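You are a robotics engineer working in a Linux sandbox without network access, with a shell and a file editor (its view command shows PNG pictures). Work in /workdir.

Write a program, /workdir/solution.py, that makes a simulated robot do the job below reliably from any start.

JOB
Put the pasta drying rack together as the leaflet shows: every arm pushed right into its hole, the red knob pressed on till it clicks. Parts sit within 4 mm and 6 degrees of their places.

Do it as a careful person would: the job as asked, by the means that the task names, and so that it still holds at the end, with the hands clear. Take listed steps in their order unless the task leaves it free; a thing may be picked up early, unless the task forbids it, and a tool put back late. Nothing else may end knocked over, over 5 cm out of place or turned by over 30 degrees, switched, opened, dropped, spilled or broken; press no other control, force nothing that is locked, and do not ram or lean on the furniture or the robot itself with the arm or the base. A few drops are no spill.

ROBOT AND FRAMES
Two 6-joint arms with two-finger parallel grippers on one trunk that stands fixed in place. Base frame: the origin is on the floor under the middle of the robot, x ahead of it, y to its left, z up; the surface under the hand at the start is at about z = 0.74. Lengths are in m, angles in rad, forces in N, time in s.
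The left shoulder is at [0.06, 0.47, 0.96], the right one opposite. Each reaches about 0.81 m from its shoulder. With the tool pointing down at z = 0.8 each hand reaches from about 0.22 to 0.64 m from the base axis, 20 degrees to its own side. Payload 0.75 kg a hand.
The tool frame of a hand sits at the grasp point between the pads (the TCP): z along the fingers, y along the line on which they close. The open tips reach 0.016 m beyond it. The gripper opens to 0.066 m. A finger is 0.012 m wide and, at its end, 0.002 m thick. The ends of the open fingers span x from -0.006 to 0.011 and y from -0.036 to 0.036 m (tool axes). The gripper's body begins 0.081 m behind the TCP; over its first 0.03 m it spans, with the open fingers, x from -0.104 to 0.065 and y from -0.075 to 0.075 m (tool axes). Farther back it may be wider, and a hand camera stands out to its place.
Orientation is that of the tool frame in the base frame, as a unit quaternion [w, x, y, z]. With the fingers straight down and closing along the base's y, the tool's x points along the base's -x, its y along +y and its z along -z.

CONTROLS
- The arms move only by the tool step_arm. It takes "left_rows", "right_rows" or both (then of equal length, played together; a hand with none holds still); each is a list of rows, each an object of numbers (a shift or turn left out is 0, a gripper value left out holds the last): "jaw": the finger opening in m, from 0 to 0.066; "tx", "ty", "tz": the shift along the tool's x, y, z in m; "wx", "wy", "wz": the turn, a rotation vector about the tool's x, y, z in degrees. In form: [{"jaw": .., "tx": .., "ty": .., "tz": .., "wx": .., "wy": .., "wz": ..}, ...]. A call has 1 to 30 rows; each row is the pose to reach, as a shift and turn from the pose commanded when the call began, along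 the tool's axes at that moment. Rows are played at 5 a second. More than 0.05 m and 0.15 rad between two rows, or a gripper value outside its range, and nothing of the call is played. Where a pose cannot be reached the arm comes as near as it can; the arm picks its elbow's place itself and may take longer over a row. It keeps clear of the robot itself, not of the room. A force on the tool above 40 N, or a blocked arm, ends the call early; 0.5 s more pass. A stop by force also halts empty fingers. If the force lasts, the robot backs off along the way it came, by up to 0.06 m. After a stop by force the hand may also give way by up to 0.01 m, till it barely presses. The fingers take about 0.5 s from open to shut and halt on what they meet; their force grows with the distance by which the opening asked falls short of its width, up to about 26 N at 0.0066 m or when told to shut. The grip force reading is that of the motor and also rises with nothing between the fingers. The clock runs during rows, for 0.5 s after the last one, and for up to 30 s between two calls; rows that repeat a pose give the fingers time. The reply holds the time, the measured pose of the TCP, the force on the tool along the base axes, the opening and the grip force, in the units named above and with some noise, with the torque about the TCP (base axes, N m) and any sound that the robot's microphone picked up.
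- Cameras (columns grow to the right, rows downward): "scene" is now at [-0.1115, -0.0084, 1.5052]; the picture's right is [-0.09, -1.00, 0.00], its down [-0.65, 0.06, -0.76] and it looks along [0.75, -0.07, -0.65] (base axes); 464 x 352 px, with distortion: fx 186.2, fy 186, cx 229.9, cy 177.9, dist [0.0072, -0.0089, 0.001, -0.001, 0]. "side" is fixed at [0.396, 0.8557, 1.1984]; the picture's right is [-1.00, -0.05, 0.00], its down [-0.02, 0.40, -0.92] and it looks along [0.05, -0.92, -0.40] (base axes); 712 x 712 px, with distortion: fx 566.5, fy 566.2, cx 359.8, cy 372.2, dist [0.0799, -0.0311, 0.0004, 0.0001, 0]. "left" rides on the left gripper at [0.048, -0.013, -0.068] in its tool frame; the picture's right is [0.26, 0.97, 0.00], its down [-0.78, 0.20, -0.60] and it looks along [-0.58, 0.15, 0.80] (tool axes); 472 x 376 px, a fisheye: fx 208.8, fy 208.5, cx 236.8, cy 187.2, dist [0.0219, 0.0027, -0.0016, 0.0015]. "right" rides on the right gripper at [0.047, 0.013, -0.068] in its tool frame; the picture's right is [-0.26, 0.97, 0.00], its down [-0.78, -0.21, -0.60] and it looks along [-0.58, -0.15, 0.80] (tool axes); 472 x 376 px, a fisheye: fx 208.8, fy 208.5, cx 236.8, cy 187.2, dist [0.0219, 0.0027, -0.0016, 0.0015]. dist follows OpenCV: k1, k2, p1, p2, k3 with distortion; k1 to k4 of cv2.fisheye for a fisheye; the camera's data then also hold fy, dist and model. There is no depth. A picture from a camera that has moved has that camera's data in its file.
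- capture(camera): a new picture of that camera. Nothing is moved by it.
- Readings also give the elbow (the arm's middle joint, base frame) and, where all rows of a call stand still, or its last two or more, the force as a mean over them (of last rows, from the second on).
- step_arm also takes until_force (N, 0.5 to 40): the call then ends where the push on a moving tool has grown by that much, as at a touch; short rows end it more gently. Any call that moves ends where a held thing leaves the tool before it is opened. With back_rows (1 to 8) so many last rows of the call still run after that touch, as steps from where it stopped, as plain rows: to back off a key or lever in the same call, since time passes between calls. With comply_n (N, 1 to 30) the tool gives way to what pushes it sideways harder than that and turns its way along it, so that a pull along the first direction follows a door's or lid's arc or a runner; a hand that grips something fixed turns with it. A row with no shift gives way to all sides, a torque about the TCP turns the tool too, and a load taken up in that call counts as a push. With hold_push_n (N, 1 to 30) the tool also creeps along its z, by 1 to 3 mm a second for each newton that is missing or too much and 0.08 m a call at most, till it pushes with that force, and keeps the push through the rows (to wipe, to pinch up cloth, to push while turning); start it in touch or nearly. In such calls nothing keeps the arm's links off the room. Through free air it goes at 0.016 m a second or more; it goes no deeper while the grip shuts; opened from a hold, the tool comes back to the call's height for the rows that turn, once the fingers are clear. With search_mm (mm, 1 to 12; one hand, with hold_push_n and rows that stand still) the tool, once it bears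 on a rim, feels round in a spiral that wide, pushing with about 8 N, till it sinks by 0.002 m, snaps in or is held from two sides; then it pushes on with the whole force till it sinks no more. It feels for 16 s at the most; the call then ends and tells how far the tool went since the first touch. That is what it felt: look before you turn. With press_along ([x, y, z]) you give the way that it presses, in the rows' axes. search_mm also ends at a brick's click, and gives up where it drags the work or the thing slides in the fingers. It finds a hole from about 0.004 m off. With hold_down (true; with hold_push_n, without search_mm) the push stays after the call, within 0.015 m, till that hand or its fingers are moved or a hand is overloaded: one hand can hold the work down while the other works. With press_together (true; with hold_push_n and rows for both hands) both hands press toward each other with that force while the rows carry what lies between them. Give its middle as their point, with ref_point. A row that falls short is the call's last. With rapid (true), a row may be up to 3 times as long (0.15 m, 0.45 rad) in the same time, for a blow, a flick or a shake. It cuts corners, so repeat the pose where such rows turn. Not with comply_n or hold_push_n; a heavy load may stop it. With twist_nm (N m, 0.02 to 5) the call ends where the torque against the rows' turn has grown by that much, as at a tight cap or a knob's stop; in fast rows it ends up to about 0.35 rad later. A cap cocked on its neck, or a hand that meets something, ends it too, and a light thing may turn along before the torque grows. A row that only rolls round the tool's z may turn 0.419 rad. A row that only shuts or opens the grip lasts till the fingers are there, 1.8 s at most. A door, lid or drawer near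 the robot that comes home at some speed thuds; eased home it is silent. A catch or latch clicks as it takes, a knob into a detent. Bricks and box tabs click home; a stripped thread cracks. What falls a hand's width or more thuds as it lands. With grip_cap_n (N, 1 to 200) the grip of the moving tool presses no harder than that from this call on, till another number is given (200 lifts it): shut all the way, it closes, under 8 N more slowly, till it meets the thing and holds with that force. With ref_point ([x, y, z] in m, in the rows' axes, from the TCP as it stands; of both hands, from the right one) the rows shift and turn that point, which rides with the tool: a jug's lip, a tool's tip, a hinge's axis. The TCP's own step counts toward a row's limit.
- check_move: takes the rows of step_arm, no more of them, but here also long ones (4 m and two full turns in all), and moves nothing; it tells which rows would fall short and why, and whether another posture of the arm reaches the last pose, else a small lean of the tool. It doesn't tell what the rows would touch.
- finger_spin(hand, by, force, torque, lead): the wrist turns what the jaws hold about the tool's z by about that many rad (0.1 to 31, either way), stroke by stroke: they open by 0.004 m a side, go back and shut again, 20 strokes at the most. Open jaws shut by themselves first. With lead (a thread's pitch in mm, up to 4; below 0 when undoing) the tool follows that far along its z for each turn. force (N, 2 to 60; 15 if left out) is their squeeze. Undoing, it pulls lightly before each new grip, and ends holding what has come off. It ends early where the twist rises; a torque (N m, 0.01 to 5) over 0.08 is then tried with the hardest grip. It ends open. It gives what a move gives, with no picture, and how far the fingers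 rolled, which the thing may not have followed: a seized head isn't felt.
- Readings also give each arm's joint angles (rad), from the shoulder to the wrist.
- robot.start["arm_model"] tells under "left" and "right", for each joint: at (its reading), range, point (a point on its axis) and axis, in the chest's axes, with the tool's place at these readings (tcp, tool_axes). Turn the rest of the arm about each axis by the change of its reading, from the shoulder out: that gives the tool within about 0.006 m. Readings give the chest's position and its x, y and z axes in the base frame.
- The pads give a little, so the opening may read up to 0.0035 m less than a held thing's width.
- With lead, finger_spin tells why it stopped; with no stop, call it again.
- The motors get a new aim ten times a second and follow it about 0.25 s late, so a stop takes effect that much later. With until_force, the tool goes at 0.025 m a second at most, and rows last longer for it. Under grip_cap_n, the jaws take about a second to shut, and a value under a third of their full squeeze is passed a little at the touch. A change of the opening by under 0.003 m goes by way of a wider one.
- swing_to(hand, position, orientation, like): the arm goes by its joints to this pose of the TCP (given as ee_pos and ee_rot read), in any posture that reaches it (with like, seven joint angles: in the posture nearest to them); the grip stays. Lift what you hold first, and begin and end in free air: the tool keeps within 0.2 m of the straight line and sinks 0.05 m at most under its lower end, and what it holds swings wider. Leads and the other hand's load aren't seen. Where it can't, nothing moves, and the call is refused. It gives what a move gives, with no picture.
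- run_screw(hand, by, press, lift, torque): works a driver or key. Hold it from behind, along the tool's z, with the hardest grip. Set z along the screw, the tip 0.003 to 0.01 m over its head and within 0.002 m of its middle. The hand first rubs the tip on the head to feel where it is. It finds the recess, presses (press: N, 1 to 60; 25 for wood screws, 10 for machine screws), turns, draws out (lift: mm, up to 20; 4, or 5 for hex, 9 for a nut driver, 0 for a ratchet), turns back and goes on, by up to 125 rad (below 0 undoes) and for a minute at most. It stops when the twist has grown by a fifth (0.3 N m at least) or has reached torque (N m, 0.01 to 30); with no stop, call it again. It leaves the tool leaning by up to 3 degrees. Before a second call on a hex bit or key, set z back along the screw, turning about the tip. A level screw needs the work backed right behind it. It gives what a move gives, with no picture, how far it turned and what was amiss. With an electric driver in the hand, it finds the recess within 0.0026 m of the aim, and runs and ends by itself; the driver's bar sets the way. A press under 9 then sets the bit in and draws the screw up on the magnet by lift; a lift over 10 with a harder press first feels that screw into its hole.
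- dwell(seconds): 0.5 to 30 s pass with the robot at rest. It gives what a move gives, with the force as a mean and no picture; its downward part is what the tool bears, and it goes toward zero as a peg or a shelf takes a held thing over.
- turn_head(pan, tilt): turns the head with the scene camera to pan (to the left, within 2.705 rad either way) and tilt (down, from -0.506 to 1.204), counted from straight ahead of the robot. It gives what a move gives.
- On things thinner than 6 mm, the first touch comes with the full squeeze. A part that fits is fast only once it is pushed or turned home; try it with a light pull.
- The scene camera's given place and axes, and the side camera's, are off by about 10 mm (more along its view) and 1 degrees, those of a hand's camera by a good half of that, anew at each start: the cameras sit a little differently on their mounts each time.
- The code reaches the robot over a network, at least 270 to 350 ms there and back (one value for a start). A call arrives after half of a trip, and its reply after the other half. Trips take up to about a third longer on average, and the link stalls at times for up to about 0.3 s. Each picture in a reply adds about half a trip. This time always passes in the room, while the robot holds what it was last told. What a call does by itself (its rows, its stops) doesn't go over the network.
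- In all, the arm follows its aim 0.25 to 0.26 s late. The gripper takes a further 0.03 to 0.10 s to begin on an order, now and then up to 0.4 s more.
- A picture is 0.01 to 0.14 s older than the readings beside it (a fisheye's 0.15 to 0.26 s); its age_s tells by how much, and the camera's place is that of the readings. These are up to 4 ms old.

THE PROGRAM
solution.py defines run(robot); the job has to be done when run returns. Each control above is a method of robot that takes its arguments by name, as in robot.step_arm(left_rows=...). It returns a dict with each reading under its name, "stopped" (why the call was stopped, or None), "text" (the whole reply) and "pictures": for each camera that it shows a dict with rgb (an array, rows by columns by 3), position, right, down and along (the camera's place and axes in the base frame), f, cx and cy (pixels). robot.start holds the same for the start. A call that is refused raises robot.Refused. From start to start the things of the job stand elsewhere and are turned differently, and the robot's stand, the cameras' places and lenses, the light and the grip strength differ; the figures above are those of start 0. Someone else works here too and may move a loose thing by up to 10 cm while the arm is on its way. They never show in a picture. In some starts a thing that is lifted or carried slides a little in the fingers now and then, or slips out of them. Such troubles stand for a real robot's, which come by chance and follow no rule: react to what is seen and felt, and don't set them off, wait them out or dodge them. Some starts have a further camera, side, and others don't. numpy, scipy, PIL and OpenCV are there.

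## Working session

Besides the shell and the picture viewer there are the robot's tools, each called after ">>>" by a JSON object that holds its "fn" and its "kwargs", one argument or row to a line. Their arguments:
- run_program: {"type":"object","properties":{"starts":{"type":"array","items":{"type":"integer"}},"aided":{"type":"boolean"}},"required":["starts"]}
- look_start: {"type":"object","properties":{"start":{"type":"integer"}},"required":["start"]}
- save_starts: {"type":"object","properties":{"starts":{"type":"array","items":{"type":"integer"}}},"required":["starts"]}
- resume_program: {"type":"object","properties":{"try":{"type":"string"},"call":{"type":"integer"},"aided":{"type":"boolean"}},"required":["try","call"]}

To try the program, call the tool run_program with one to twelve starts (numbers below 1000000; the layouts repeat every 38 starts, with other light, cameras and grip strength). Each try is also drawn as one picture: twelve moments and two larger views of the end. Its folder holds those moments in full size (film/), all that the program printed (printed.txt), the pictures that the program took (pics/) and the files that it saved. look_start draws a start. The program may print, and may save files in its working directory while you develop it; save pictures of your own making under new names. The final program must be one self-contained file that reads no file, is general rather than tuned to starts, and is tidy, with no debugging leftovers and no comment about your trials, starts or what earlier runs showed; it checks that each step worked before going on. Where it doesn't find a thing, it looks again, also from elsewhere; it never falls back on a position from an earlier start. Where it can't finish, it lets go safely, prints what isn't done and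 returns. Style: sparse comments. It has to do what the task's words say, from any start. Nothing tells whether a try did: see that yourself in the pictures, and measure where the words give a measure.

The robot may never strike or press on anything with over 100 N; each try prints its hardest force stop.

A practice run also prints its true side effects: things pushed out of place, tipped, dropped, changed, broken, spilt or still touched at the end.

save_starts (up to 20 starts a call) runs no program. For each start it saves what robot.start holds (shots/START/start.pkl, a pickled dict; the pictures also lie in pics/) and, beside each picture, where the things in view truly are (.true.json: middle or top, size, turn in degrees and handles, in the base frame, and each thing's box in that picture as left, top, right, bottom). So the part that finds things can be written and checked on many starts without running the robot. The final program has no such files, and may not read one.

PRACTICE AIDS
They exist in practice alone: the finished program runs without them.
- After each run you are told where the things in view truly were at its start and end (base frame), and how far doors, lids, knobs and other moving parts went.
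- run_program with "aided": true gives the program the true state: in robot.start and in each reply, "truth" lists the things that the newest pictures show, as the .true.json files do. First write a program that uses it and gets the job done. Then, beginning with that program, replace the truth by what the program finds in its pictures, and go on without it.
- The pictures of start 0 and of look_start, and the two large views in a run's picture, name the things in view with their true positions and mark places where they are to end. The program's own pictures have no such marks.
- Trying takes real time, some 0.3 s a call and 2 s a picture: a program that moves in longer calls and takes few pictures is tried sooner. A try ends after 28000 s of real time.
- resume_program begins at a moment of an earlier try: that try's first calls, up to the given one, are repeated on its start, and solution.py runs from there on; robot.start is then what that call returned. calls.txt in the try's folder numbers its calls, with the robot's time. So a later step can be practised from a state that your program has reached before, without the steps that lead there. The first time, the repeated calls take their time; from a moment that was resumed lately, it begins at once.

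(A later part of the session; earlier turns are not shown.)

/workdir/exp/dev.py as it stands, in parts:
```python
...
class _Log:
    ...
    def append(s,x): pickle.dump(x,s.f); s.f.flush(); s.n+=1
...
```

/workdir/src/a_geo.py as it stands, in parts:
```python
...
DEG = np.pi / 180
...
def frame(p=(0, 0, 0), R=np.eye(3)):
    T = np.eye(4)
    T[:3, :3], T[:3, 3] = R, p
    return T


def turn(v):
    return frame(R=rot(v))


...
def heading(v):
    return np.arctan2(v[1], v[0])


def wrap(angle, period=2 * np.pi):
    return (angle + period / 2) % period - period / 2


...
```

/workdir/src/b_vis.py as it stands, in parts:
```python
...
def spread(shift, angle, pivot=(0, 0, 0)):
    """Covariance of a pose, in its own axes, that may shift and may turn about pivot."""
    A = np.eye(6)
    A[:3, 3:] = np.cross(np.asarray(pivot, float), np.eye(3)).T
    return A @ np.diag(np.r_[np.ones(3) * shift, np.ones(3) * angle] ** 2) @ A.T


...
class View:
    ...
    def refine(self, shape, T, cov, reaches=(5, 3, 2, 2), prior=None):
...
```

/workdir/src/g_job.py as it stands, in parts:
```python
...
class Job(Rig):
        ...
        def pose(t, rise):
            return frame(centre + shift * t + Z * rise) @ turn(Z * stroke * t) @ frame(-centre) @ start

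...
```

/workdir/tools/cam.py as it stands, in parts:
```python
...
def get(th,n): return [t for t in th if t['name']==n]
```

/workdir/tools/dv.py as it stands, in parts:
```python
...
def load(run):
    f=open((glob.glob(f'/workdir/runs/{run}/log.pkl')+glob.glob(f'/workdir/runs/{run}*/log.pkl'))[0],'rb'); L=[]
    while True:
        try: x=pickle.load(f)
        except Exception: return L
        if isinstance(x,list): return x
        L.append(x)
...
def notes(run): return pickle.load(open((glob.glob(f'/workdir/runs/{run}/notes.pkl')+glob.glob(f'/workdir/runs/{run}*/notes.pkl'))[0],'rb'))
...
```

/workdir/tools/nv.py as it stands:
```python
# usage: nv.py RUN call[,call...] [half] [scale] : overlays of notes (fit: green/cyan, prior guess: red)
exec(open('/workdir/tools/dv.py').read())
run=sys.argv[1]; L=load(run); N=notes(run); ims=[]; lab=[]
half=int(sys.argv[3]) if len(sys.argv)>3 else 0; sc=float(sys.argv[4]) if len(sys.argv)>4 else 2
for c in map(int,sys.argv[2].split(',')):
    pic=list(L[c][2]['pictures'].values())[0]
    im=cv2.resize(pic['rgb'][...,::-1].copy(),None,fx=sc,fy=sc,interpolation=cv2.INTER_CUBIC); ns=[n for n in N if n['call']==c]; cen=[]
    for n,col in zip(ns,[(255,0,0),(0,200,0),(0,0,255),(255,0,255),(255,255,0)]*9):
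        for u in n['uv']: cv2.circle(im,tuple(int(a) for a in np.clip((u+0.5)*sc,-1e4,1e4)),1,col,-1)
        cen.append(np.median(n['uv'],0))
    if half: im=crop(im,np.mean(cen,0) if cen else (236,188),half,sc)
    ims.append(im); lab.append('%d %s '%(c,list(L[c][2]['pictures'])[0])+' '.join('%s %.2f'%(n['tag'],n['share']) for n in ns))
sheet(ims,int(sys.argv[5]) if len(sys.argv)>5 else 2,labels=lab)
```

```bash
cd /workdir && awk '/STEP set_post/{f=1} f' runs/048_start25/dev.txt | cut -c1-210 | head -60; echo; awk '/STEP set_post/{f=1} f' runs/048_start116/dev.txt | cut -c1-210 | head -90
```

```text
  48 STEP set_post ()
  51 MOVED rack foot [0.589 0.064 0.753] [0.471 0.007 0.753] 0
  51 SURVEY t=81 real=86 foot [0.46  0.004] [([0.471, 0.007, 0.753], -167.0, 0)] {'post': 1, 'arm': 8, 'knob': 2} {}
  54    see post 0.87 1 [34.   5.6 -2.7 -0.2 -0.4  0.3]
  56    see post 0.71 0 [-1.9 -1.4  0.5 -0.4  0.5 -0.8]
  58    see post 0.75 17 [ -0.2  -0.  -17.3   0.   -0.1  -9.2]
  61   gripped left post 0.0394 [-0.   0.  -0.5 -0.1 -0.1 -0.3]
  63    see held post 0.78 0 [-1.5  1.5  1.3  0.3  0.8 -1. ]
  66    see foot 0.83 0 [13.6  2.   0.6 -0.1  0.   1.7]
  66     foot [0.4729 0.0089] 14 [([0.471, 0.007, 0.753], -167.0, 0)]
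  69    see held post 0.77 0 [ 0.4  0.4 -0.5  0.2 -0.2  0.5]
  70    see post 0.69 0 [-0.6 -0.9  0.5  0.3 -1.  -0.2]
  70      cmp 0.84 0.69 [  1.   -4.4 -50.9   1.1   1.7  -0.1] sd [2.7 2.  1.4 0.8 1. ] read [  1.8  -5.7 -50.4   0.9   0.6]
  72      cmp 0.82 0.68 [ 2.3 -1.3 -7.7 -0.2  0.5 -0.1] sd [2.8 2.1 2.2 0.6 0.7] read [ 1.  -1.3 -8.3  0.1  0.3]
  74      cmp 0.84 0.69 [ -0.5  -0.7 -16.8   0.2   0.2   0. ] sd [2.7 2.  2.  0.6 0.6] read [ -0.8  -0.2 -17.3   0.   -0. ]
  75       creep [ -1.4  -0.6 -13.8]
  76       creep [-0.1 -1.2 -9.6]
  77       creep [-0.2  0.9 -5.6]
  78       creep [-0.2  0.9 -3.5]
  79       creep [ 0.1 -0.2 -1.7]
  80       creep [-0.1  0.6  0.4]
  81       creep [-0.8  1.   3.7]
  82       creep [-0.6  1.1  7.3]
  83    progress [6.6 0.5] [0.5 2.1] 34N [([0.472, 0.009, 0.895], -122.0, 1)] [1]
  85    progress [14.2  0.2] [-1.3  0.3] 33N [([0.473, 0.007, 0.889], -121.0, 1)] [1]
  87    progress [14.5  0.2] [-3.7 -1.3] 33N [([0.473, 0.006, 0.889], -121.0, 1)] [1]
  92    see post 0.77 1 [-1.7 -0.8  5.8 -0.3  1.  -0. ]
  92 TROUBLE Trouble("the post isn't down in the foot") [('set_post', 1606)]
 100 SURVEY t=149 real=163 foot [0.46  0.004] [([0.471, 0.007, 0.753], -167.0, 0)] {'post': 2, 'arm': 8, 'knob': 1} {}
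 102    see post 0.73 4 [ 6.4 21.6 22.5  2.1 -1.3  0. ]
 102    see post 0.59 0 [ 0.8 -0.3 -0.2 -0.1 -0.4  0.2]
 104    see post 0.54 4 [19.1 -7.6  4.3 -1.  -1.7 -0.6]
 109   gripped right post 0.039 [ 0.   0.  -0.4  0.4 -0.  -0. ]
 111    see held post 0.64 7 [-1.6  0.4 49.7 -0.   0.6  4. ]
 115    see foot 0.77 1 [12.1  1.6  1.6 -0.4  0.3  4.4]
 115     foot [0.472  0.0084] 13 [([0.471, 0.007, 0.753], -167.0, 0)]
 118    see held post 0.66 0 [ 0.  -0.2  0.3  0.1  0.1  0.3]
 119    see post 0.68 0 [-0.8 -0.3 -1.9  0.6 -0.8 -0. ]
 119      cmp 0.66 0.68 [  0.1   2.4 -52.8   0.4   0.8  -0.2] sd [2.1 2.2 1.2 0.8 0.7] read [  0.6   2.1 -54.   -0.1   0.2]
 121    see post 0.66 12 [ 14.  -12.    2.7  -4.5  -5.6  -0.3]
 121      cmp 0.67 0.66 [ -0.2  -1.4 -52.6  -2.2   2.    2.2] sd [2.1 2.5 1.2 0.9 0.7] read [-14.  -14.3 -51.2   2.3  -3.5]
 123    see post 0.62 9 [ 10.4 -11.    4.   -3.8  -4.6  -0.5]
 123      cmp 0.68 0.62 [  1.5  -3.6 -50.8  -1.7   1.6   2.4] sd [2.2 2.6 1.3 0.9 0.8] read [ -8.4 -15.1 -47.7   2.2  -3. ]
 125    see post 0.62 7 [10.  -7.   5.5 -3.  -4.2 -0.3]
 125      cmp 0.71 0.62 [ -0.9  -0.2 -51.4  -1.5   1.3   1. ] sd [2.1 2.5 1.3 0.9 0.8] read [-11.1  -7.4 -46.6   1.6  -2.8]
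 127    see post 0.58 2 [ 6.6 -3.4 -0.  -1.8 -2.2  0.5]
 127      cmp 0.70 0.58 [ -2.    2.7 -33.5  -0.2   0.8  -1.3] sd [2.  2.1 1.5 0.8 0.7] read [ -8.5  -0.7 -33.8   1.5  -1.5]
 129    see post 0.54 4 [ 5.2 -3.9 -6.7 -1.5 -2.   0.5]
 129      cmp 0.73 0.54 [ -1.9   2.7 -24.1  -0.3   0.8  -1.3] sd [2.1 2.1 1.6 0.8 0.7] read [ -7.1  -0.8 -31.    1.2  -1.3]
 131    see post 0.54 1 [ 3.7 -1.2 -0.  -0.9 -1.1  0.2]
 131      cmp 0.73 0.54 [ -0.9   1.7 -23.5  -0.3   0.3  -0.6] sd [2.1 2.3 1.6 0.8 0.8] read [ -4.5   0.4 -23.6   0.6  -0.9]
 132 TROUBLE Trouble("the post wouldn't line up") [('set_post', 1600), ('enter', 1148), ('try_hole', 1129), ('align', 1126)]
 138 SURVEY t=206 real=261 foot [0.46  0.008] [([0.471, 0.007, 0.753], -167.0, 0)] {'post': 0, 'arm': 8, 'knob': 1} {}
 141    see foot 0.78 0 [11.  -3.1  1.3 -0.5  0.2  1.4]
 141     foot [0.4715 0.0084] 13 [([0.471, 0.007, 0.753], -167.0, 0)]
 144    see held post 0.64 5 [ 21.5 -15.2  33.9  -7.4 -10.2   1.2]
 145    see post 0.61 0 [-4.5 -1.5 -0.5 -0.4  0.9 -0.7]
 145      cmp 0.75 0.61 [ 27.8  22.4 -60.2  -8.8  12.6  -1.4] sd [2.3 2.1 1.3 0.7 0.7] read [ 31.9  20.5 -61.7  -8.5  13.4]
 147    see post 0.45 5 [-4.9 -1.9  3.1  0.1 -3.7  0. ]
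 147 TROUBLE Unseen("the post wasn't seen where it should be") [('set_post', 1600), ('enter', 1148), ('try_hole', 1129), ('align', 1122), ('measure', 1083), ('locate', 1886), ('locate', 1011)]

  49 STEP set_post ()
  52 MOVED rack foot [0.388 0.034 0.753] [0.449 0.004 0.753] 0
  52 SURVEY t=80 real=84 foot [0.452 0.008] [([0.449, 0.004, 0.753], -105.0, 0)] {'post': 3, 'arm': 8, 'knob': 1} {}
  56    see post 0.93 1 [32.8 10.6 10.6  0.8 -1.5  0.2]
  60    see post 0.77 0 [-0.8 -0.7  0.1  0.2 -0.2  0.4]
  65   gripped left post 0.0392 [ 0.3 -0.  -0.6 -0.2  0.1 -0.3]
  67    see held post 0.71 0 [ 1.6 -1.3 -0.9  0.  -0.5 -0.2]
  70    see foot 0.84 0 [-4.1 -5.   0.6 -0.4  0.2 -0.2]
  70     foot [0.4551 0.0034] 75 [([0.449, 0.004, 0.753], -105.0, 0)]
  71 NOTE swing_to ['stopped (left hand): the force on the tool passed its limit at 40 N (the readings are from after the stop); the commanded pose is now the measured one']
  72 TROUBLE Trouble('the left arm was stopped on its way: stopped (left hand): the force on the tool passed its limit at 40 N (the readings are from after the stop); the commanded pose is now the measured one'
  74 NOTE swing_to ['stopped (left hand): the force on the tool passed its limit at 40 N (the readings are from after the stop); the commanded pose is now the measured one']
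  75 TROUBLE Trouble('the left arm was stopped on its way: stopped (left hand): the force on the tool passed its limit at 40 N (the readings are from after the stop); the commanded pose is now the measured one'
  82 SURVEY t=125 real=135 foot [0.452 0.008] [([0.449, 0.004, 0.753], -105.0, 0)] {'post': 0, 'arm': 8, 'knob': 1} {}
  85    see foot 0.85 0 [-4.7 -5.3  0.7 -0.4  0.4 -0.3]
  85     foot [0.4553 0.003 ] 75 [([0.449, 0.004, 0.753], -105.0, 0)]
  88    see held post 0.73 5 [-4.  41.7 14.7 13.3  1.5 -1.1]
  89    see post 0.69 1 [ 7.7  3.1  0.1 -0.4 -0.3  0.7]
  89      cmp 0.80 0.69 [ 14.3 -38.  -67.7  12.4  -0.5   1.4] sd [2.  0.9 0.9 0.6 1. ] read [  6.5 -35.2 -67.   12.8  -0.9]
  91      cmp 0.82 0.67 [ -0.2  -2.2 -18.3   0.6  -0.1  -0.8] sd [2.4 1.1 1.5 0.5 0.6] read [ -2.5  -5.7 -19.    0.9   0. ]
  93      cmp 0.84 0.66 [  1.1  -3.  -18.3   0.9   0.1  -1. ] sd [2.4 1.1 1.5 0.5 0.6] read [  2.5  -4.8 -17.8   1.    0.2]
  95      cmp 0.85 0.71 [  1.1  -3.2 -18.3   0.4  -0.2  -0. ] sd [2.3 1.1 1.5 0.5 0.6] read [  2.6  -4.3 -18.3   0.8   0.3]
  97      cmp 0.81 0.67 [  0.8  -3.2 -18.2   1.   -0.1  -0.5] sd [2.4 1.1 1.5 0.5 0.6] read [  1.1  -0.3 -18.3   0.1   0.1]
  99      cmp 0.85 0.69 [  0.6  -3.  -18.3   0.3   0.1   0.5] sd [2.3 1.1 1.5 0.5 0.6] read [  0.4  -3.8 -17.9   0.7   0.3]
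 101      cmp 0.83 0.66 [ -0.1  -2.5 -18.3   0.2   0.2   0.1] sd [2.4 1.1 1.5 0.5 0.6] read [ -0.3  -3.3 -18.1   0.6   0.3]
 102 TROUBLE Trouble("the post wouldn't line up") [('set_post', 1600), ('enter', 1148), ('try_hole', 1129), ('align', 1126)]
 109 SURVEY t=163 real=194 foot [0.452 0.008] [([0.449, 0.004, 0.753], -105.0, 0)] {'post': 0, 'arm': 8, 'knob': 1} {}
 112    see foot 0.83 0 [-0.7 -5.4  1.   0.5 -0.1 -0.2]
 112     foot [0.4581 0.0054] 75 [([0.449, 0.004, 0.753], -105.0, 0)]
 115    see held post 0.73 3 [-9.3 10.8 -5.2  3.8  2.8  4.5]
 116    see post 0.74 0 [-2.4  9.4  0.7 -0.1  0.1  0.3]
 116      cmp 0.80 0.74 [-10.1 -18.1 -47.4   3.3  -2.5  -4.9] sd [2.5 1.3 1.2 0.5 0.6] read [ -7.   -9.6 -46.3   3.3  -2.4]
 118      cmp 0.77 0.72 [  1.2   1.5 -18.5  -0.4   1.   -0.5] sd [2.4 1.7 1.6 0.5 0.6] read [ -3.8  -4.6 -19.    0.9  -0.3]
 120      cmp 0.77 0.75 [  1.9   1.  -18.2  -0.9   0.6  -0.3] sd [2.4 1.7 1.6 0.5 0.6] read [ -1.3  -5.3 -18.2   0.9  -0.3]
 122      cmp 0.78 0.72 [  2.3   0.5 -18.1  -1.    0.7   0.1] sd [2.4 1.7 1.6 0.5 0.6] read [ -0.4  -5.2 -17.9   0.7  -0.3]
 124      cmp 0.78 0.72 [  1.7   1.  -18.1  -1.3   0.   -0.3] sd [2.4 1.6 1.6 0.5 0.6] read [ -0.4  -4.2 -17.9   0.3  -0.4]
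 126      cmp 0.77 0.74 [  1.5   1.  -18.1  -0.9   0.2   0.2] sd [2.4 1.7 1.6 0.5 0.6] read [ -0.5  -3.  -18.    0.3  -0.5]
 128      cmp 0.77 0.73 [  1.4   1.3 -18.1  -0.5   0.3  -0.1] sd [2.4 1.7 1.6 0.5 0.6] read [ -1.2  -2.  -17.9   0.5  -0.5]
 129 TROUBLE Trouble("the post wouldn't line up") [('set_post', 1600), ('enter', 1148), ('try_hole', 1129), ('align', 1126)]
 136 SURVEY t=198 real=257 foot [0.452 0.008] [([0.449, 0.004, 0.753], -105.0, 0)] {'post': 0, 'arm': 8, 'knob': 1} {}
 139    see foot 0.84 0 [-4.2 -4.7  0.5 -0.5  0.1 -0.3]
 139     foot [0.4545 0.0032] 75 [([0.449, 0.004, 0.753], -105.0, 0)]
 142    see held post 0.77 1 [ 5.1  0.5  0.7  0.1 -1.6  0.2]
 143    see post 0.65 1 [ 8.8  2.4 -0.3 -0.1 -0.   0.9]
 143      cmp 0.81 0.65 [ 17.8   1.4 -52.3  -0.5   1.5  -0.6] sd [1.8 1.3 1.  0.5 0.6] read [  9.2   3.6 -52.2  -0.3   1.6]
 145      cmp 0.80 0.67 [  0.9  -1.2 -18.9  -0.4   0.5  -0.1] sd [2.3 1.4 1.5 0.5 0.6] read [ -1.3  -8.6 -18.6   1.1  -0. ]
 147      cmp 0.77 0.67 [  0.2   0.  -18.7  -0.1  -0.   -0.3] sd [2.3 1.4 1.6 0.5 0.6] read [  0.2  -3.6 -18.7   1.    0.2]
 149      cmp 0.76 0.66 [  2.8  -2.  -18.4   0.4   1.    0.1] sd [2.2 1.4 1.5 0.5 0.6] read [  1.3  -1.5 -18.6   0.2   0.3]
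 151      cmp 0.76 0.67 [  0.9  -0.5 -18.6   0.1  -0.   -0.1] sd [2.3 1.4 1.5 0.5 0.6] read [  2.9  -2.  -18.2   0.5   0.7]
 153      cmp 0.77 0.68 [  0.3  -0.3 -18.6  -0.1  -0.2   0.1] sd [2.3 1.5 1.5 0.5 0.6] read [  0.3  -1.9 -18.4   0.5  -0. ]
 155      cmp 0.80 0.68 [  0.8  -0.7 -18.7  -0.4  -0.1  -0.2] sd [2.3 1.5 1.5 0.5 0.6] read [  3.   -5.6 -17.7   1.    0.3]
 156 TROUBLE Trouble("the post wouldn't line up") [('set_post', 1600), ('enter', 1148), ('try_hole', 1129), ('align', 1126)]
 163 SURVEY t=235 real=316 foot [0.452 0.008] [([0.449, 0.004, 0.753], -105.0, 0)] {'post': 0, 'arm': 8, 'knob': 1} {}
 166    see foot 0.84 0 [-4.9 -4.9  0.2 -0.5  0.2 -0.3]
 166     foot [0.4545 0.0028] 75 [([0.449, 0.004, 0.753], -105.0, 0)]
 169    see held post 0.77 1 [-2.5 -7.6  2.8 -2.   0.8  0.7]
 170    see post 0.67 1 [ 9.8  1.7  0.5 -0.9 -0.3  0.6]
 170      cmp 0.81 0.67 [ 11.5  11.9 -54.   -3.3  -0.6  -0.7] sd [2.  1.5 1.1 0.6 0.6] read [  1.8  13.2 -54.   -2.6  -0.8]
 172      cmp 0.79 0.69 [  0.5   3.1 -18.7  -1.7   0.2   0.3] sd [2.4 1.6 1.6 0.5 0.6] read [ -1.1  -7.4 -19.3   1.1  -0. ]
 174      cmp 0.79 0.71 [  0.5   3.  -18.8  -1.8   0.2   0.1] sd [2.3 1.5 1.6 0.5 0.6] read [ -0.4  -3.3 -18.7   0.3   0.1]
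 176      cmp 0.82 0.67 [  2.5   1.9 -18.5  -0.9   1.1  -0.1] sd [2.2 1.5 1.6 0.5 0.6] read [  0.9  -4.9 -18.1   1.    0.3]
 178      cmp 0.81 0.68 [  3.    1.7 -18.3  -0.4   0.8  -0.3] sd [2.2 1.5 1.5 0.5 0.6] read [  2.3  -1.9 -18.3   0.5   0.4]
 180      cmp 0.80 0.69 [  2.5   1.8 -18.3  -0.6   0.6  -0.4] sd [2.2 1.5 1.6 0.5 0.6] read [  2.4  -1.9 -17.9   0.6   0.5]
 182      cmp 0.80 0.66 [  1.8   2.4 -18.3  -0.9   0.3   0.2] sd [2.2 1.5 1.6 0.5 0.6] read [  0.9  -0.7 -17.9   0.3   0.2]
 183 TROUBLE Trouble("the post wouldn't line up") [('set_post', 1600), ('enter', 1148), ('try_hole', 1129), ('align', 1126)]
 190 SURVEY t=273 real=366 foot [0.452 0.008] [([0.449, 0.004, 0.753], -105.0, 0)] {'post': 0, 'arm': 8, 'knob': 1} {}
 193    see foot 0.83 0 [-4.1 -4.8  0.8 -0.4  0.1 -0.2]
 193     foot [0.4548 0.0032] 75 [([0.449, 0.004, 0.753], -105.0, 0)]
 194 REFUSED swing_to it found no way there; nothing moved
 196    see held post 0.74 0 [-2.3  4.9 -1.   1.4  0.7 -0. ]
 197    see post 0.67 1 [10.   0.7  0.5 -0.7 -0.1  1.2]
 197      cmp 0.77 0.67 [ 11.4  -2.2 -50.8  -0.4  -0.8  -1. ] sd [1.9 1.3 1.1 0.5 0.6] read [  1.8  -1.4 -49.9   0.5  -0.7]
 199      cmp 0.77 0.70 [  2.2  -1.2 -18.7  -0.2   0.8   0.1] sd [2.3 1.4 1.5 0.5 0.6] read [  1.3  -8.8 -19.9   1.3   0.5]
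 201      cmp 0.76 0.69 [  3.4  -2.  -18.6   0.2   1.3   0.1] sd [2.2 1.4 1.5 0.5 0.6] read [  1.7  -3.3 -18.6   0.6   0.5]
 203      cmp 0.74 0.67 [  1.9  -0.9 -18.7   0.    0.6   0.6] sd [2.3 1.5 1.5 0.5 0.6] read [  1.5  -2.3 -18.5   0.6   0.5]
 205      cmp 0.75 0.69 [  2.6  -1.3 -18.5   0.2   0.9  -0.4] sd [2.3 1.4 1.5 0.5 0.6] read [  0.8  -4.6 -18.3   1.    0.4]
 207      cmp 0.75 0.69 [  3.6  -1.9 -18.3   0.5   1.1  -0.5] sd [2.2 1.4 1.5 0.5 0.6] read [  1.7  -1.2 -18.    0.4   0.5]
 209      cmp 0.77 0.68 [  2.1  -1.7 -18.7  -0.1   0.4  -0.2] sd [2.3 1.4 1.5 0.5 0.6] read [  1.3  -2.6 -17.1   0.4   0.1]
 210 TROUBLE Trouble("the post wouldn't line up") [('set_post', 1600), ('enter', 1148), ('try_hole', 1129), ('align', 1126)]
 217 SURVEY t=312 real=417 foot [0.452 0.008] [([0.449, 0.004, 0.753], -105.0, 0)] {'post': 0, 'arm': 8, 'knob': 1} {}
 220    see foot 0.83 0 [-4.5 -4.6 -0.1 -0.5  0.2 -0.3]
 220     foot [0.4543 0.0031] 75 [([0.449, 0.004, 0.753], -105.0, 0)]
 221 REFUSED swing_to it found no way there; nothing moved
 223    see held post 0.78 0 [ 0.9  4.9 -3.6  1.6 -0.3  0.5]
 224    see post 0.67 1 [ 9.4  1.   1.4 -0.6  0.3  0.7]
 224      cmp 0.80 0.67 [ 12.1   0.9 -48.2  -0.2  -0.3  -0.8] sd [2.  1.4 1.1 0.5 0.6] read [  2.8   1.8 -46.9   0.5   0.1]
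 226      cmp 0.83 0.67 [  1.6   0.  -18.5  -0.5   1.3   0.1] sd [2.3 1.4 1.5 0.5 0.6] read [ -0.2  -8.1 -19.7   1.1   0.3]
 228      cmp 0.82 0.68 [  2.3  -0.4 -18.1  -0.6   0.8   0.2] sd [2.2 1.4 1.5 0.5 0.5] read [  1.1  -4.8 -18.2   0.8   0.5]
 230      cmp 0.83 0.70 [  1.5   0.5 -18.3  -0.2   0.4  -0.3] sd [2.3 1.4 1.5 0.5 0.6] read [  1.3  -2.3 -17.9   0.5   0.4]
 232      cmp 0.80 0.70 [  1.2   0.5 -18.5  -0.    0.4  -0.2] sd [2.3 1.4 1.5 0.5 0.6] read [  1.   -2.  -18.2   0.8   0.3]
```

```bash
cd /workdir && python tools/nv.py 048_start25 54,56,58,63,70,74 0 1.3 3 && cp tmp/a.png tmp/b.png && python tools/nv.py 048_start116 67,88,89,93,143,147 0 1.3 3
```

```text
(no output)
```

View /workdir/tmp/b.png

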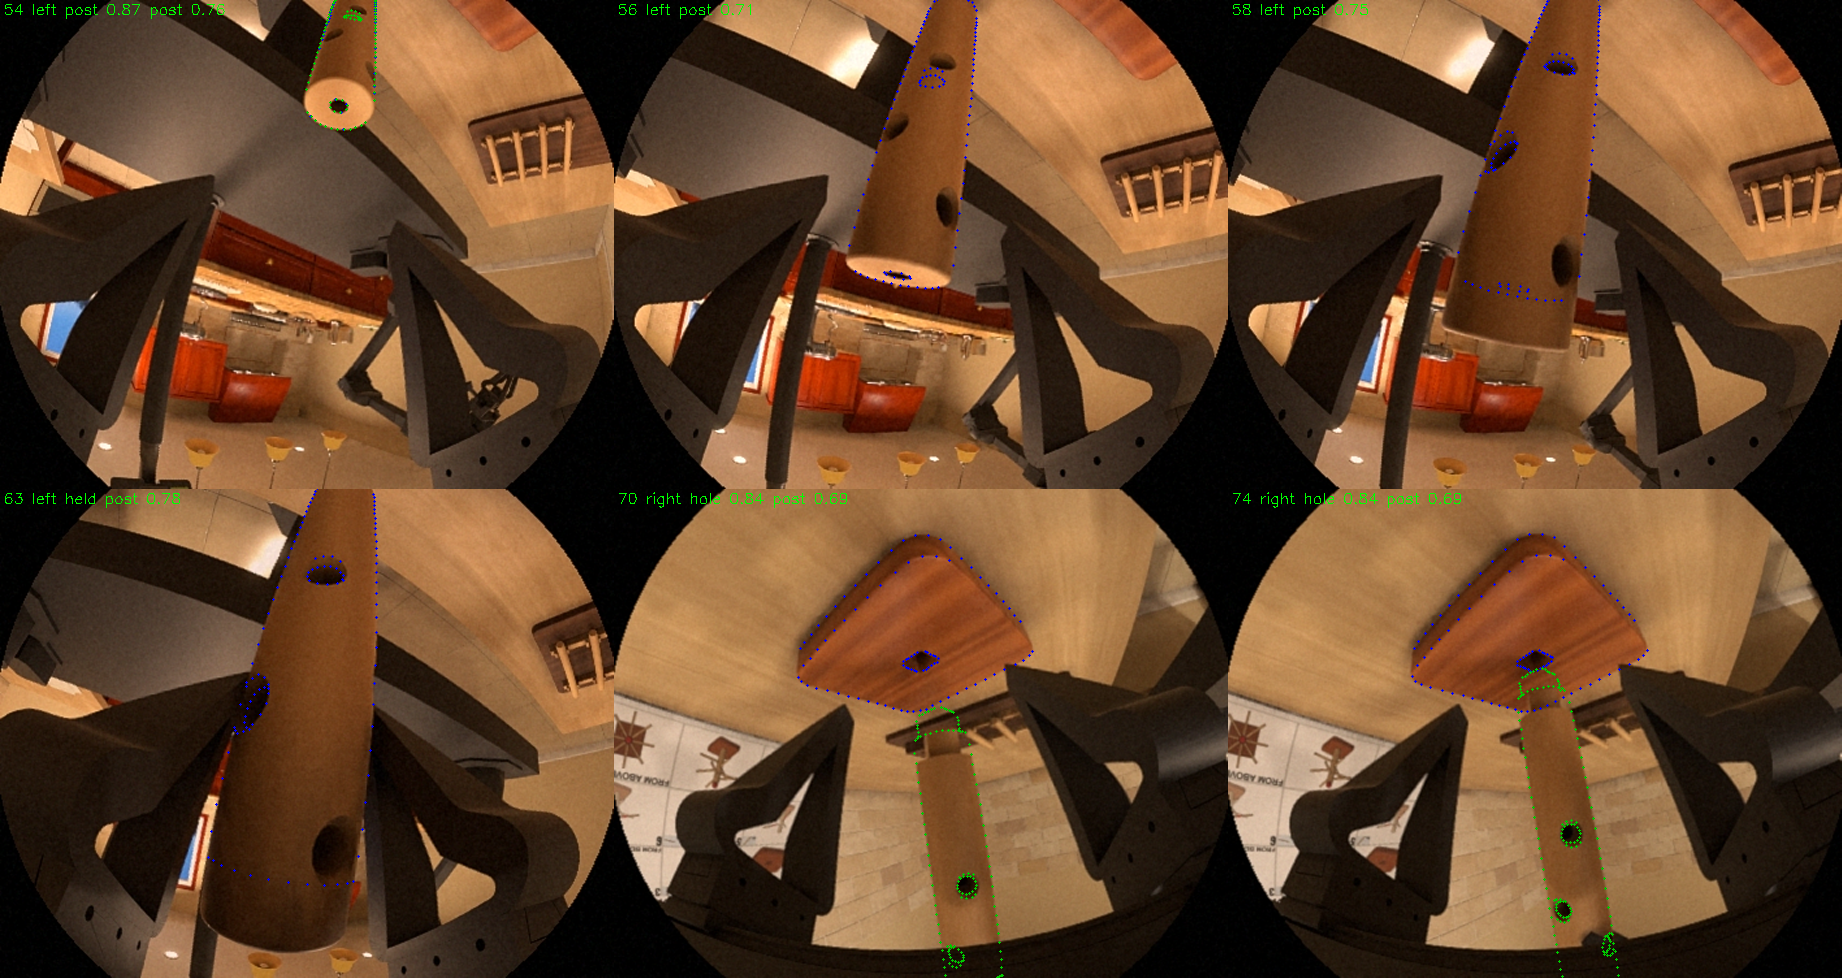

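View /workdir/tmp/a.png

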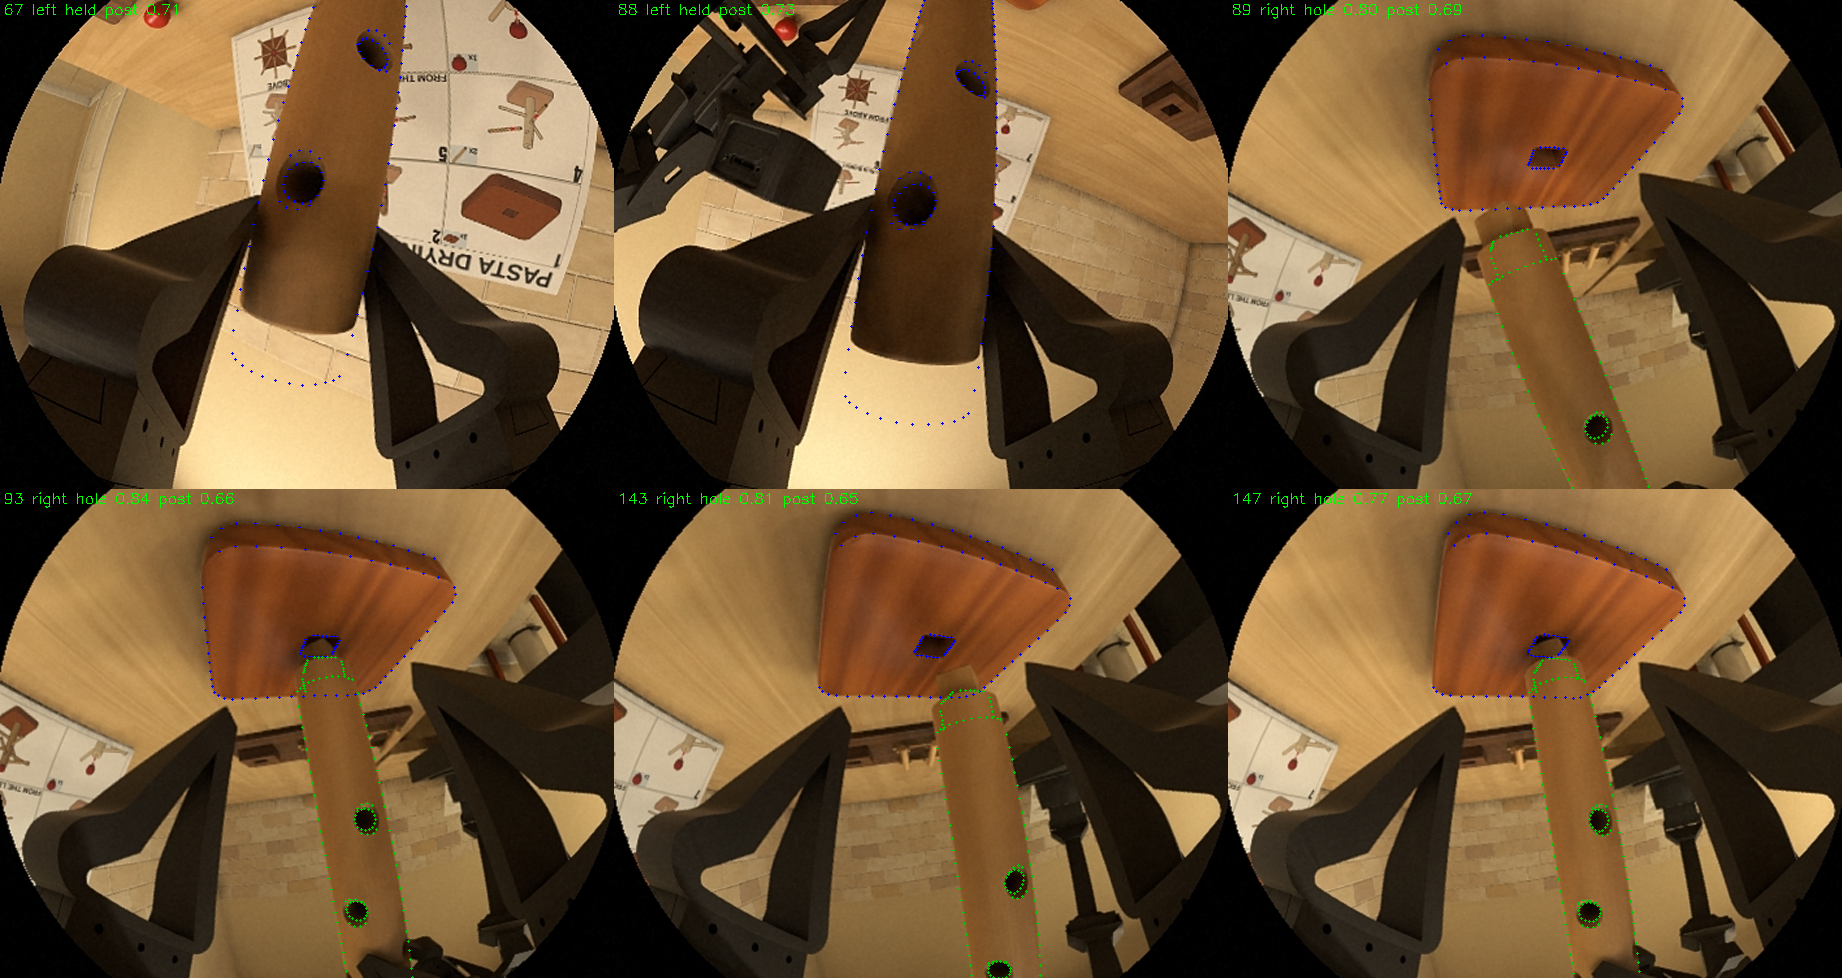

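```bash
cd /workdir && cat > tmp/posts.py <<'EOF'
exec(open('/workdir/tools/dv.py').read())
import os
out=[]
for d in sorted(glob.glob('/workdir/runs/04[2-8]_*')):
    run=os.path.basename(d)
    try: N=notes(run)
    except Exception: continue
    L=load(run); cnt=0
    for k,n in enumerate(N):
        if n['tag'] not in('post','held post') or 'prior' not in n: continue
        if k+1<len(N) and N[k+1]['call']==n['call'] and N[k+1]['tag']=='post': continue
        t=[t for t in L[n['call']][2].get('truth',[]) if t['name']=='rack post']
        if not t: continue
        cnt+=1
        if cnt>7: break
        out.append(dict(run=run,call=n['call'],tag=n['tag'],k=cnt,pic=list(L[n['call']][2]['pictures'].values())[0],cam=n['cam'],free=n['free'],prior=n['prior'],T=n['T'],truth=t[0]))
    del L
pickle.dump(out,open('/workdir/tmp/posts.pkl','wb')); print(len(out))
EOF
python tmp/posts.py; cat > tmp/t8.py <<'EOF'
exec(open('/workdir/tools/dv.py').read())
K=pickle.load(open('/workdir/tmp/posts.pkl','rb'))
def mkview(o):
    v=View(o['pic'],o['cam']); v.free=np.float32(np.unpackbits(o['free'])[:v.free.size].reshape(v.free.shape)); return v
S=turn(Z*135*DEG)@frame(Z*0.01662); M={}
for o in K:
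    v=mkview(o); ks=range(-3,4)
    F=[v.refine(post_shape,o['T']@np.linalg.matrix_power(S,k),spread(0.002,0.02,Z*0.18)) for k in ks]
    err=[abs(wrap(heading(f.pose[:,0])-o['truth']['yaw']*DEG))/DEG for f in F]; true=int(np.argmin(err))
    sc=np.array([f.score for f in F]); m=sc[true]-np.delete(sc,true).max(); M.setdefault(o['k'],[]).append(m)
    if true!=3 or m<2: print(o['run'],o['call'],o['k'],o['tag'],'true k',true-3,'%.0f'%err[true],sc.round(0),'%.1f'%m)
for k,m in M.items(): print(k,np.percentile(m,[0,5,25,50]).round(1))
EOF
python tmp/t8.py
```

```text
Traceback (most recent call last):
  File "/workdir/tmp/posts.py", line 8, in <module>
    L=load(run); cnt=0
  File "<string>", line 9, in load
IndexError: list index out of range
Traceback (most recent call last):
  File "/workdir/tmp/t8.py", line 2, in <module>
    K=pickle.load(open('/workdir/tmp/posts.pkl','rb'))
                  ~~~~^^^^^^^^^^^^^^^^^^^^^^^^^^^^^^^
FileNotFoundError: [Errno 2] No such file or directory: '/workdir/tmp/posts.pkl'
```

```bash
cd /workdir && sed -i 's/    try: N=notes(run)/    try: N=notes(run); L=load(run)/; s/    L=load(run); cnt=0/    cnt=0/' tmp/posts.py && python tmp/posts.py && python tmp/t8.py; ls runs/048*/log.pkl
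```

```text
294
042_start53 47 3 post true k 0 0 [34. 34. 43. 46. 49. 42. 42.] -3.3
042_start55 81 5 held post true k 0 1 [26. 27. 29. 36. 36. 35. 19.] 0.1
042_start57 60 3 post true k 0 1 [15. 19. 21. 36. 37. 37. 34.] -1.1
042_start57 65 4 held post true k 0 1 [16. 14. 18. 29. 30. 28. 27.] -1.0
042_start57 71 5 held post true k 0 1 [19. 18. 18. 30. 31. 28. 27.] -1.3
042_start58 59 2 post true k 0 0 [27. 31. 34. 61. 61. 59. 43.] -0.2
046_start76 46 2 post true k 0 1 [24. 28. 33. 48. 47. 45. 26.] 1.7
046_start77 60 2 post true k 0 1 [31. 39. 40. 55. 54. 55. 47.] -0.4
046_start77 68 4 held post true k 0 0 [30. 28. 30. 41. 41. 41. 36.] 0.2
046_start78 56 1 post true k 0 1 [10.  9. 20. 29. 29. 28. 28.] 0.3
046_start79 66 2 post true k 0 0 [26. 31. 45. 53. 56. 51. 48.] -3.0
046_start79 68 3 post true k 0 0 [27. 33. 49. 55. 51. 54. 50.] 0.8
046_start85 65 4 held post true k 0 1 [25. 35. 40. 48. 45. 49. 35.] -1.3
046_start85 71 5 held post true k 0 1 [24. 35. 40. 49. 47. 49. 35.] -0.5
046_start86 59 2 post true k 0 2 [25. 28. 30. 54. 50. 53. 47.] 1.4
046_start86 67 4 held post true k 0 2 [21. 25. 23. 37. 35. 35. 33.] 1.9
047_start104 68 2 post true k 0 0 [36. 41. 40. 65. 64. 62. 40.] 1.4
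047_start105 71 4 held post true k 0 1 [31. 29. 32. 41. 39. 38. 28.] 1.9
047_start105 77 5 held post true k 0 1 [29. 30. 33. 37. 38. 39. 25.] -1.3
047_start107 60 2 post true k 0 0 [31. 34. 46. 55. 57. 49. 41.] -1.6
047_start107 62 3 post true k 0 1 [33. 32. 44. 49. 47. 47. 44.] 1.9
047_start107 73 5 held post true k 0 0 [24. 24. 37. 39. 33. 33. 31.] 1.7
047_start109 54 1 post true k 0 0 [17. 23. 22. 37. 33. 42. 23.] -4.7
047_start110 58 3 post true k 0 0 [30. 30. 50. 54. 54. 52. 49.] -0.3
047_start111 57 2 post true k 0 1 [23. 41. 41. 66. 64. 64. 44.] 1.3
047_start113 52 1 post true k 0 0 [17. 19. 19. 40. 35. 31. 39.] 0.9
048_start114 46 2 post true k 0 1 [23. 27. 33. 42. 40. 39. 27.] 1.4
048_start115 62 3 post true k 0 1 [27. 32. 37. 54. 51. 52. 47.] 1.9
048_start115 68 4 held post true k 0 0 [28. 28. 32. 43. 42. 41. 40.] 1.0
048_start116 56 1 post true k -1 0 [29. 44. 57. 51. 41. 41. 26.] 6.4
048_start116 60 2 post true k -1 0 [25. 42. 54. 48. 51. 49. 32.] 3.4
048_start116 62 3 post true k -1 0 [24. 44. 49. 52. 47. 47. 30.] -3.2
048_start116 67 4 held post true k -1 0 [26. 35. 38. 34. 32. 31. 14.] 2.7
048_start116 88 5 held post true k -1 1 [30. 42. 46. 41. 41. 41. 27.] 4.0
048_start116 89 6 post true k -1 0 [34. 37. 57. 36. 14. 11.  8.] 20.2
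048_start116 91 7 post true k -1 1 [44. 48. 64. 45. 28. 23. 24.] 16.6
048_start117 73 4 held post true k 0 0 [34. 35. 41. 43. 44. 44. 41.] -1.7
048_start25 54 1 post true k 1 10 [22. 26. 28. 40. 30. 27. 30.] -10.0
048_start25 56 2 post true k 1 9 [30. 31. 29. 42. 29. 30. 24.] -13.1
048_start25 58 3 post true k 1 0 [38. 38. 54. 55. 65. 60. 63.] 2.8
048_start25 63 4 held post true k 1 0 [35. 36. 41. 44. 53. 45. 43.] 7.6
048_start25 69 5 held post true k 1 0 [33. 34. 41. 43. 54. 50. 49.] 4.1
048_start25 70 6 post true k 1 0 [37. 33. 33. 38. 49. 23. 13.] 10.8
048_start25 72 7 post true k 1 0 [47. 41. 39. 44. 54. 29. 26.] 7.8
048_start63 67 4 held post true k 0 0 [38. 37. 44. 44. 38. 32. 32.] -0.1
048_start63 73 5 held post true k 0 0 [37. 36. 44. 45. 40. 37. 35.] 0.5
1 [-10.    0.4   8.9  12.7]
2 [-13.1  -1.5   2.4   6.4]
3 [-3.3 -1.   2.5  5.7]
4 [-1.7 -1.   2.7  5. ]
5 [-1.3 -0.5  2.9  4.1]
6 [ 4.4  8.  13.6 15.9]
7 [ 7.5  8.9 13.8 16.1]
runs/048_start114/log.pkl
runs/048_start115/log.pkl
runs/048_start116/log.pkl
runs/048_start117/log.pkl
runs/048_start25/log.pkl
runs/048_start63/log.pkl
```

```bash
cd /workdir && for f in runs/04[2-8]_*/dev.txt; do awk '/STEP set_post/{f=1} /STEP set_dowel|STEP lay|STEP set_knob/{f=0} f&&/progress/{l=$0} END{print FILENAME, l}' $f | cut -c1-130; done | awk '{print $1,$4,$5,$6,$(NF-3),$(NF)}' | sed 's/runs.//; s/.dev.txt//' | column -c 200 | head -40
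sed -e 's/^K=pickle/def plain_post_shape(eye):\n    near = heading(eye)\n    E = [flanks(eye, POST_R, TENON_LENGTH + 0.004, POST_LENGTH - 0.003, 30), arc(POST_R, TENON_LENGTH, near, 1.2, 12)]\n    if eye[2] > POST_LENGTH + 0.01:\n        E += [arc(POST_R - 0.0005, POST_LENGTH, near + np.pi, 1.2, 24), arc(0.005, POST_LENGTH, 0, np.pi, 8, 1)]\n    else:\n        E.append(arc(POST_R, POST_LENGTH - 0.0005, near, 1.2, 24))\n    return np.vstack(E)\nK=pickle/' tmp/t8.py > tmp/t9.py; python tmp/t9.py | tail -32
```

```text
047_start104 68 2 post true k 0 1 [32. 38. 37. 64. 64. 61. 37.] -0.2
047_start105 66 3 post true k 0 1 [35. 35. 40. 54. 53. 50. 38.] 1.5
047_start105 71 4 held post true k 0 1 [30. 28. 32. 42. 41. 39. 28.] 1.1
047_start105 77 5 held post true k 0 1 [27. 28. 33. 40. 37. 38. 25.] 1.8
047_start107 60 2 post true k 0 0 [28. 31. 42. 61. 61. 48. 39.] 0.5
047_start109 54 1 post true k 0 0 [14. 21. 18. 42. 30. 49. 21.] -7.4
047_start110 58 3 post true k 0 1 [27. 27. 48. 55. 56. 49. 47.] -0.4
047_start111 57 2 post true k 0 1 [20. 39. 37. 59. 63. 61. 42.] -3.8
047_start113 52 1 post true k 0 0 [14. 19. 16. 42. 45. 20. 40.] -2.5
048_start116 56 1 post true k -1 0 [27. 41. 66. 29. 39. 43. 24.] 23.1
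048_start116 60 2 post true k -1 0 [22. 39. 52. 46. 50. 48. 28.] 1.8
048_start116 62 3 post true k -1 0 [22. 42. 51. 53. 46. 44. 26.] -2.5
048_start116 67 4 held post true k -1 0 [26. 32. 42. 31. 29. 26. 13.] 9.6
048_start116 88 5 held post true k -1 1 [28. 39. 48. 38. 39. 41. 27.] 7.1
048_start116 89 6 post true k -1 0 [34. 37. 57. 36. 14. 11.  8.] 20.2
048_start116 91 7 post true k -1 1 [44. 48. 64. 45. 28. 23. 24.] 16.6
048_start117 73 4 held post true k 0 0 [34. 34. 40. 45. 46. 44. 41.] -0.8
048_start25 54 1 post true k 1 11 [22. 27. 29. 48. 30. 27. 28.] -17.3
048_start25 56 2 post true k 1 9 [30. 32. 25. 49. 32. 31. 26.] -17.2
048_start25 58 3 post true k 1 0 [37. 39. 55. 55. 71. 59. 63.] 7.9
048_start25 63 4 held post true k 1 0 [37. 36. 43. 44. 55. 44. 43.] 10.9
048_start25 69 5 held post true k 1 0 [34. 33. 42. 46. 57. 50. 49.] 7.6
048_start25 70 6 post true k 1 0 [37. 33. 33. 38. 49. 23. 13.] 10.8
048_start25 72 7 post true k 1 0 [47. 41. 39. 44. 54. 29. 26.] 7.5
048_start63 67 4 held post true k 0 0 [37. 35. 46. 48. 37. 32. 32.] 1.9
1 [-17.3  -2.4  16.2  20.6]
2 [-17.2  -1.4   6.2  12.3]
3 [-14.1  -0.6   5.5  10.6]
4 [-0.8  0.2  7.4 11. ]
5 [-2.6  1.9  7.2  8.3]
6 [ 4.4  8.  13.6 15.9]
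7 [ 7.5  8.9 13.8 16.1]bash: column: command not found
awk: cmd. line:1: (FILENAME=- FNR=52) fatal: attempt to access field -2
```

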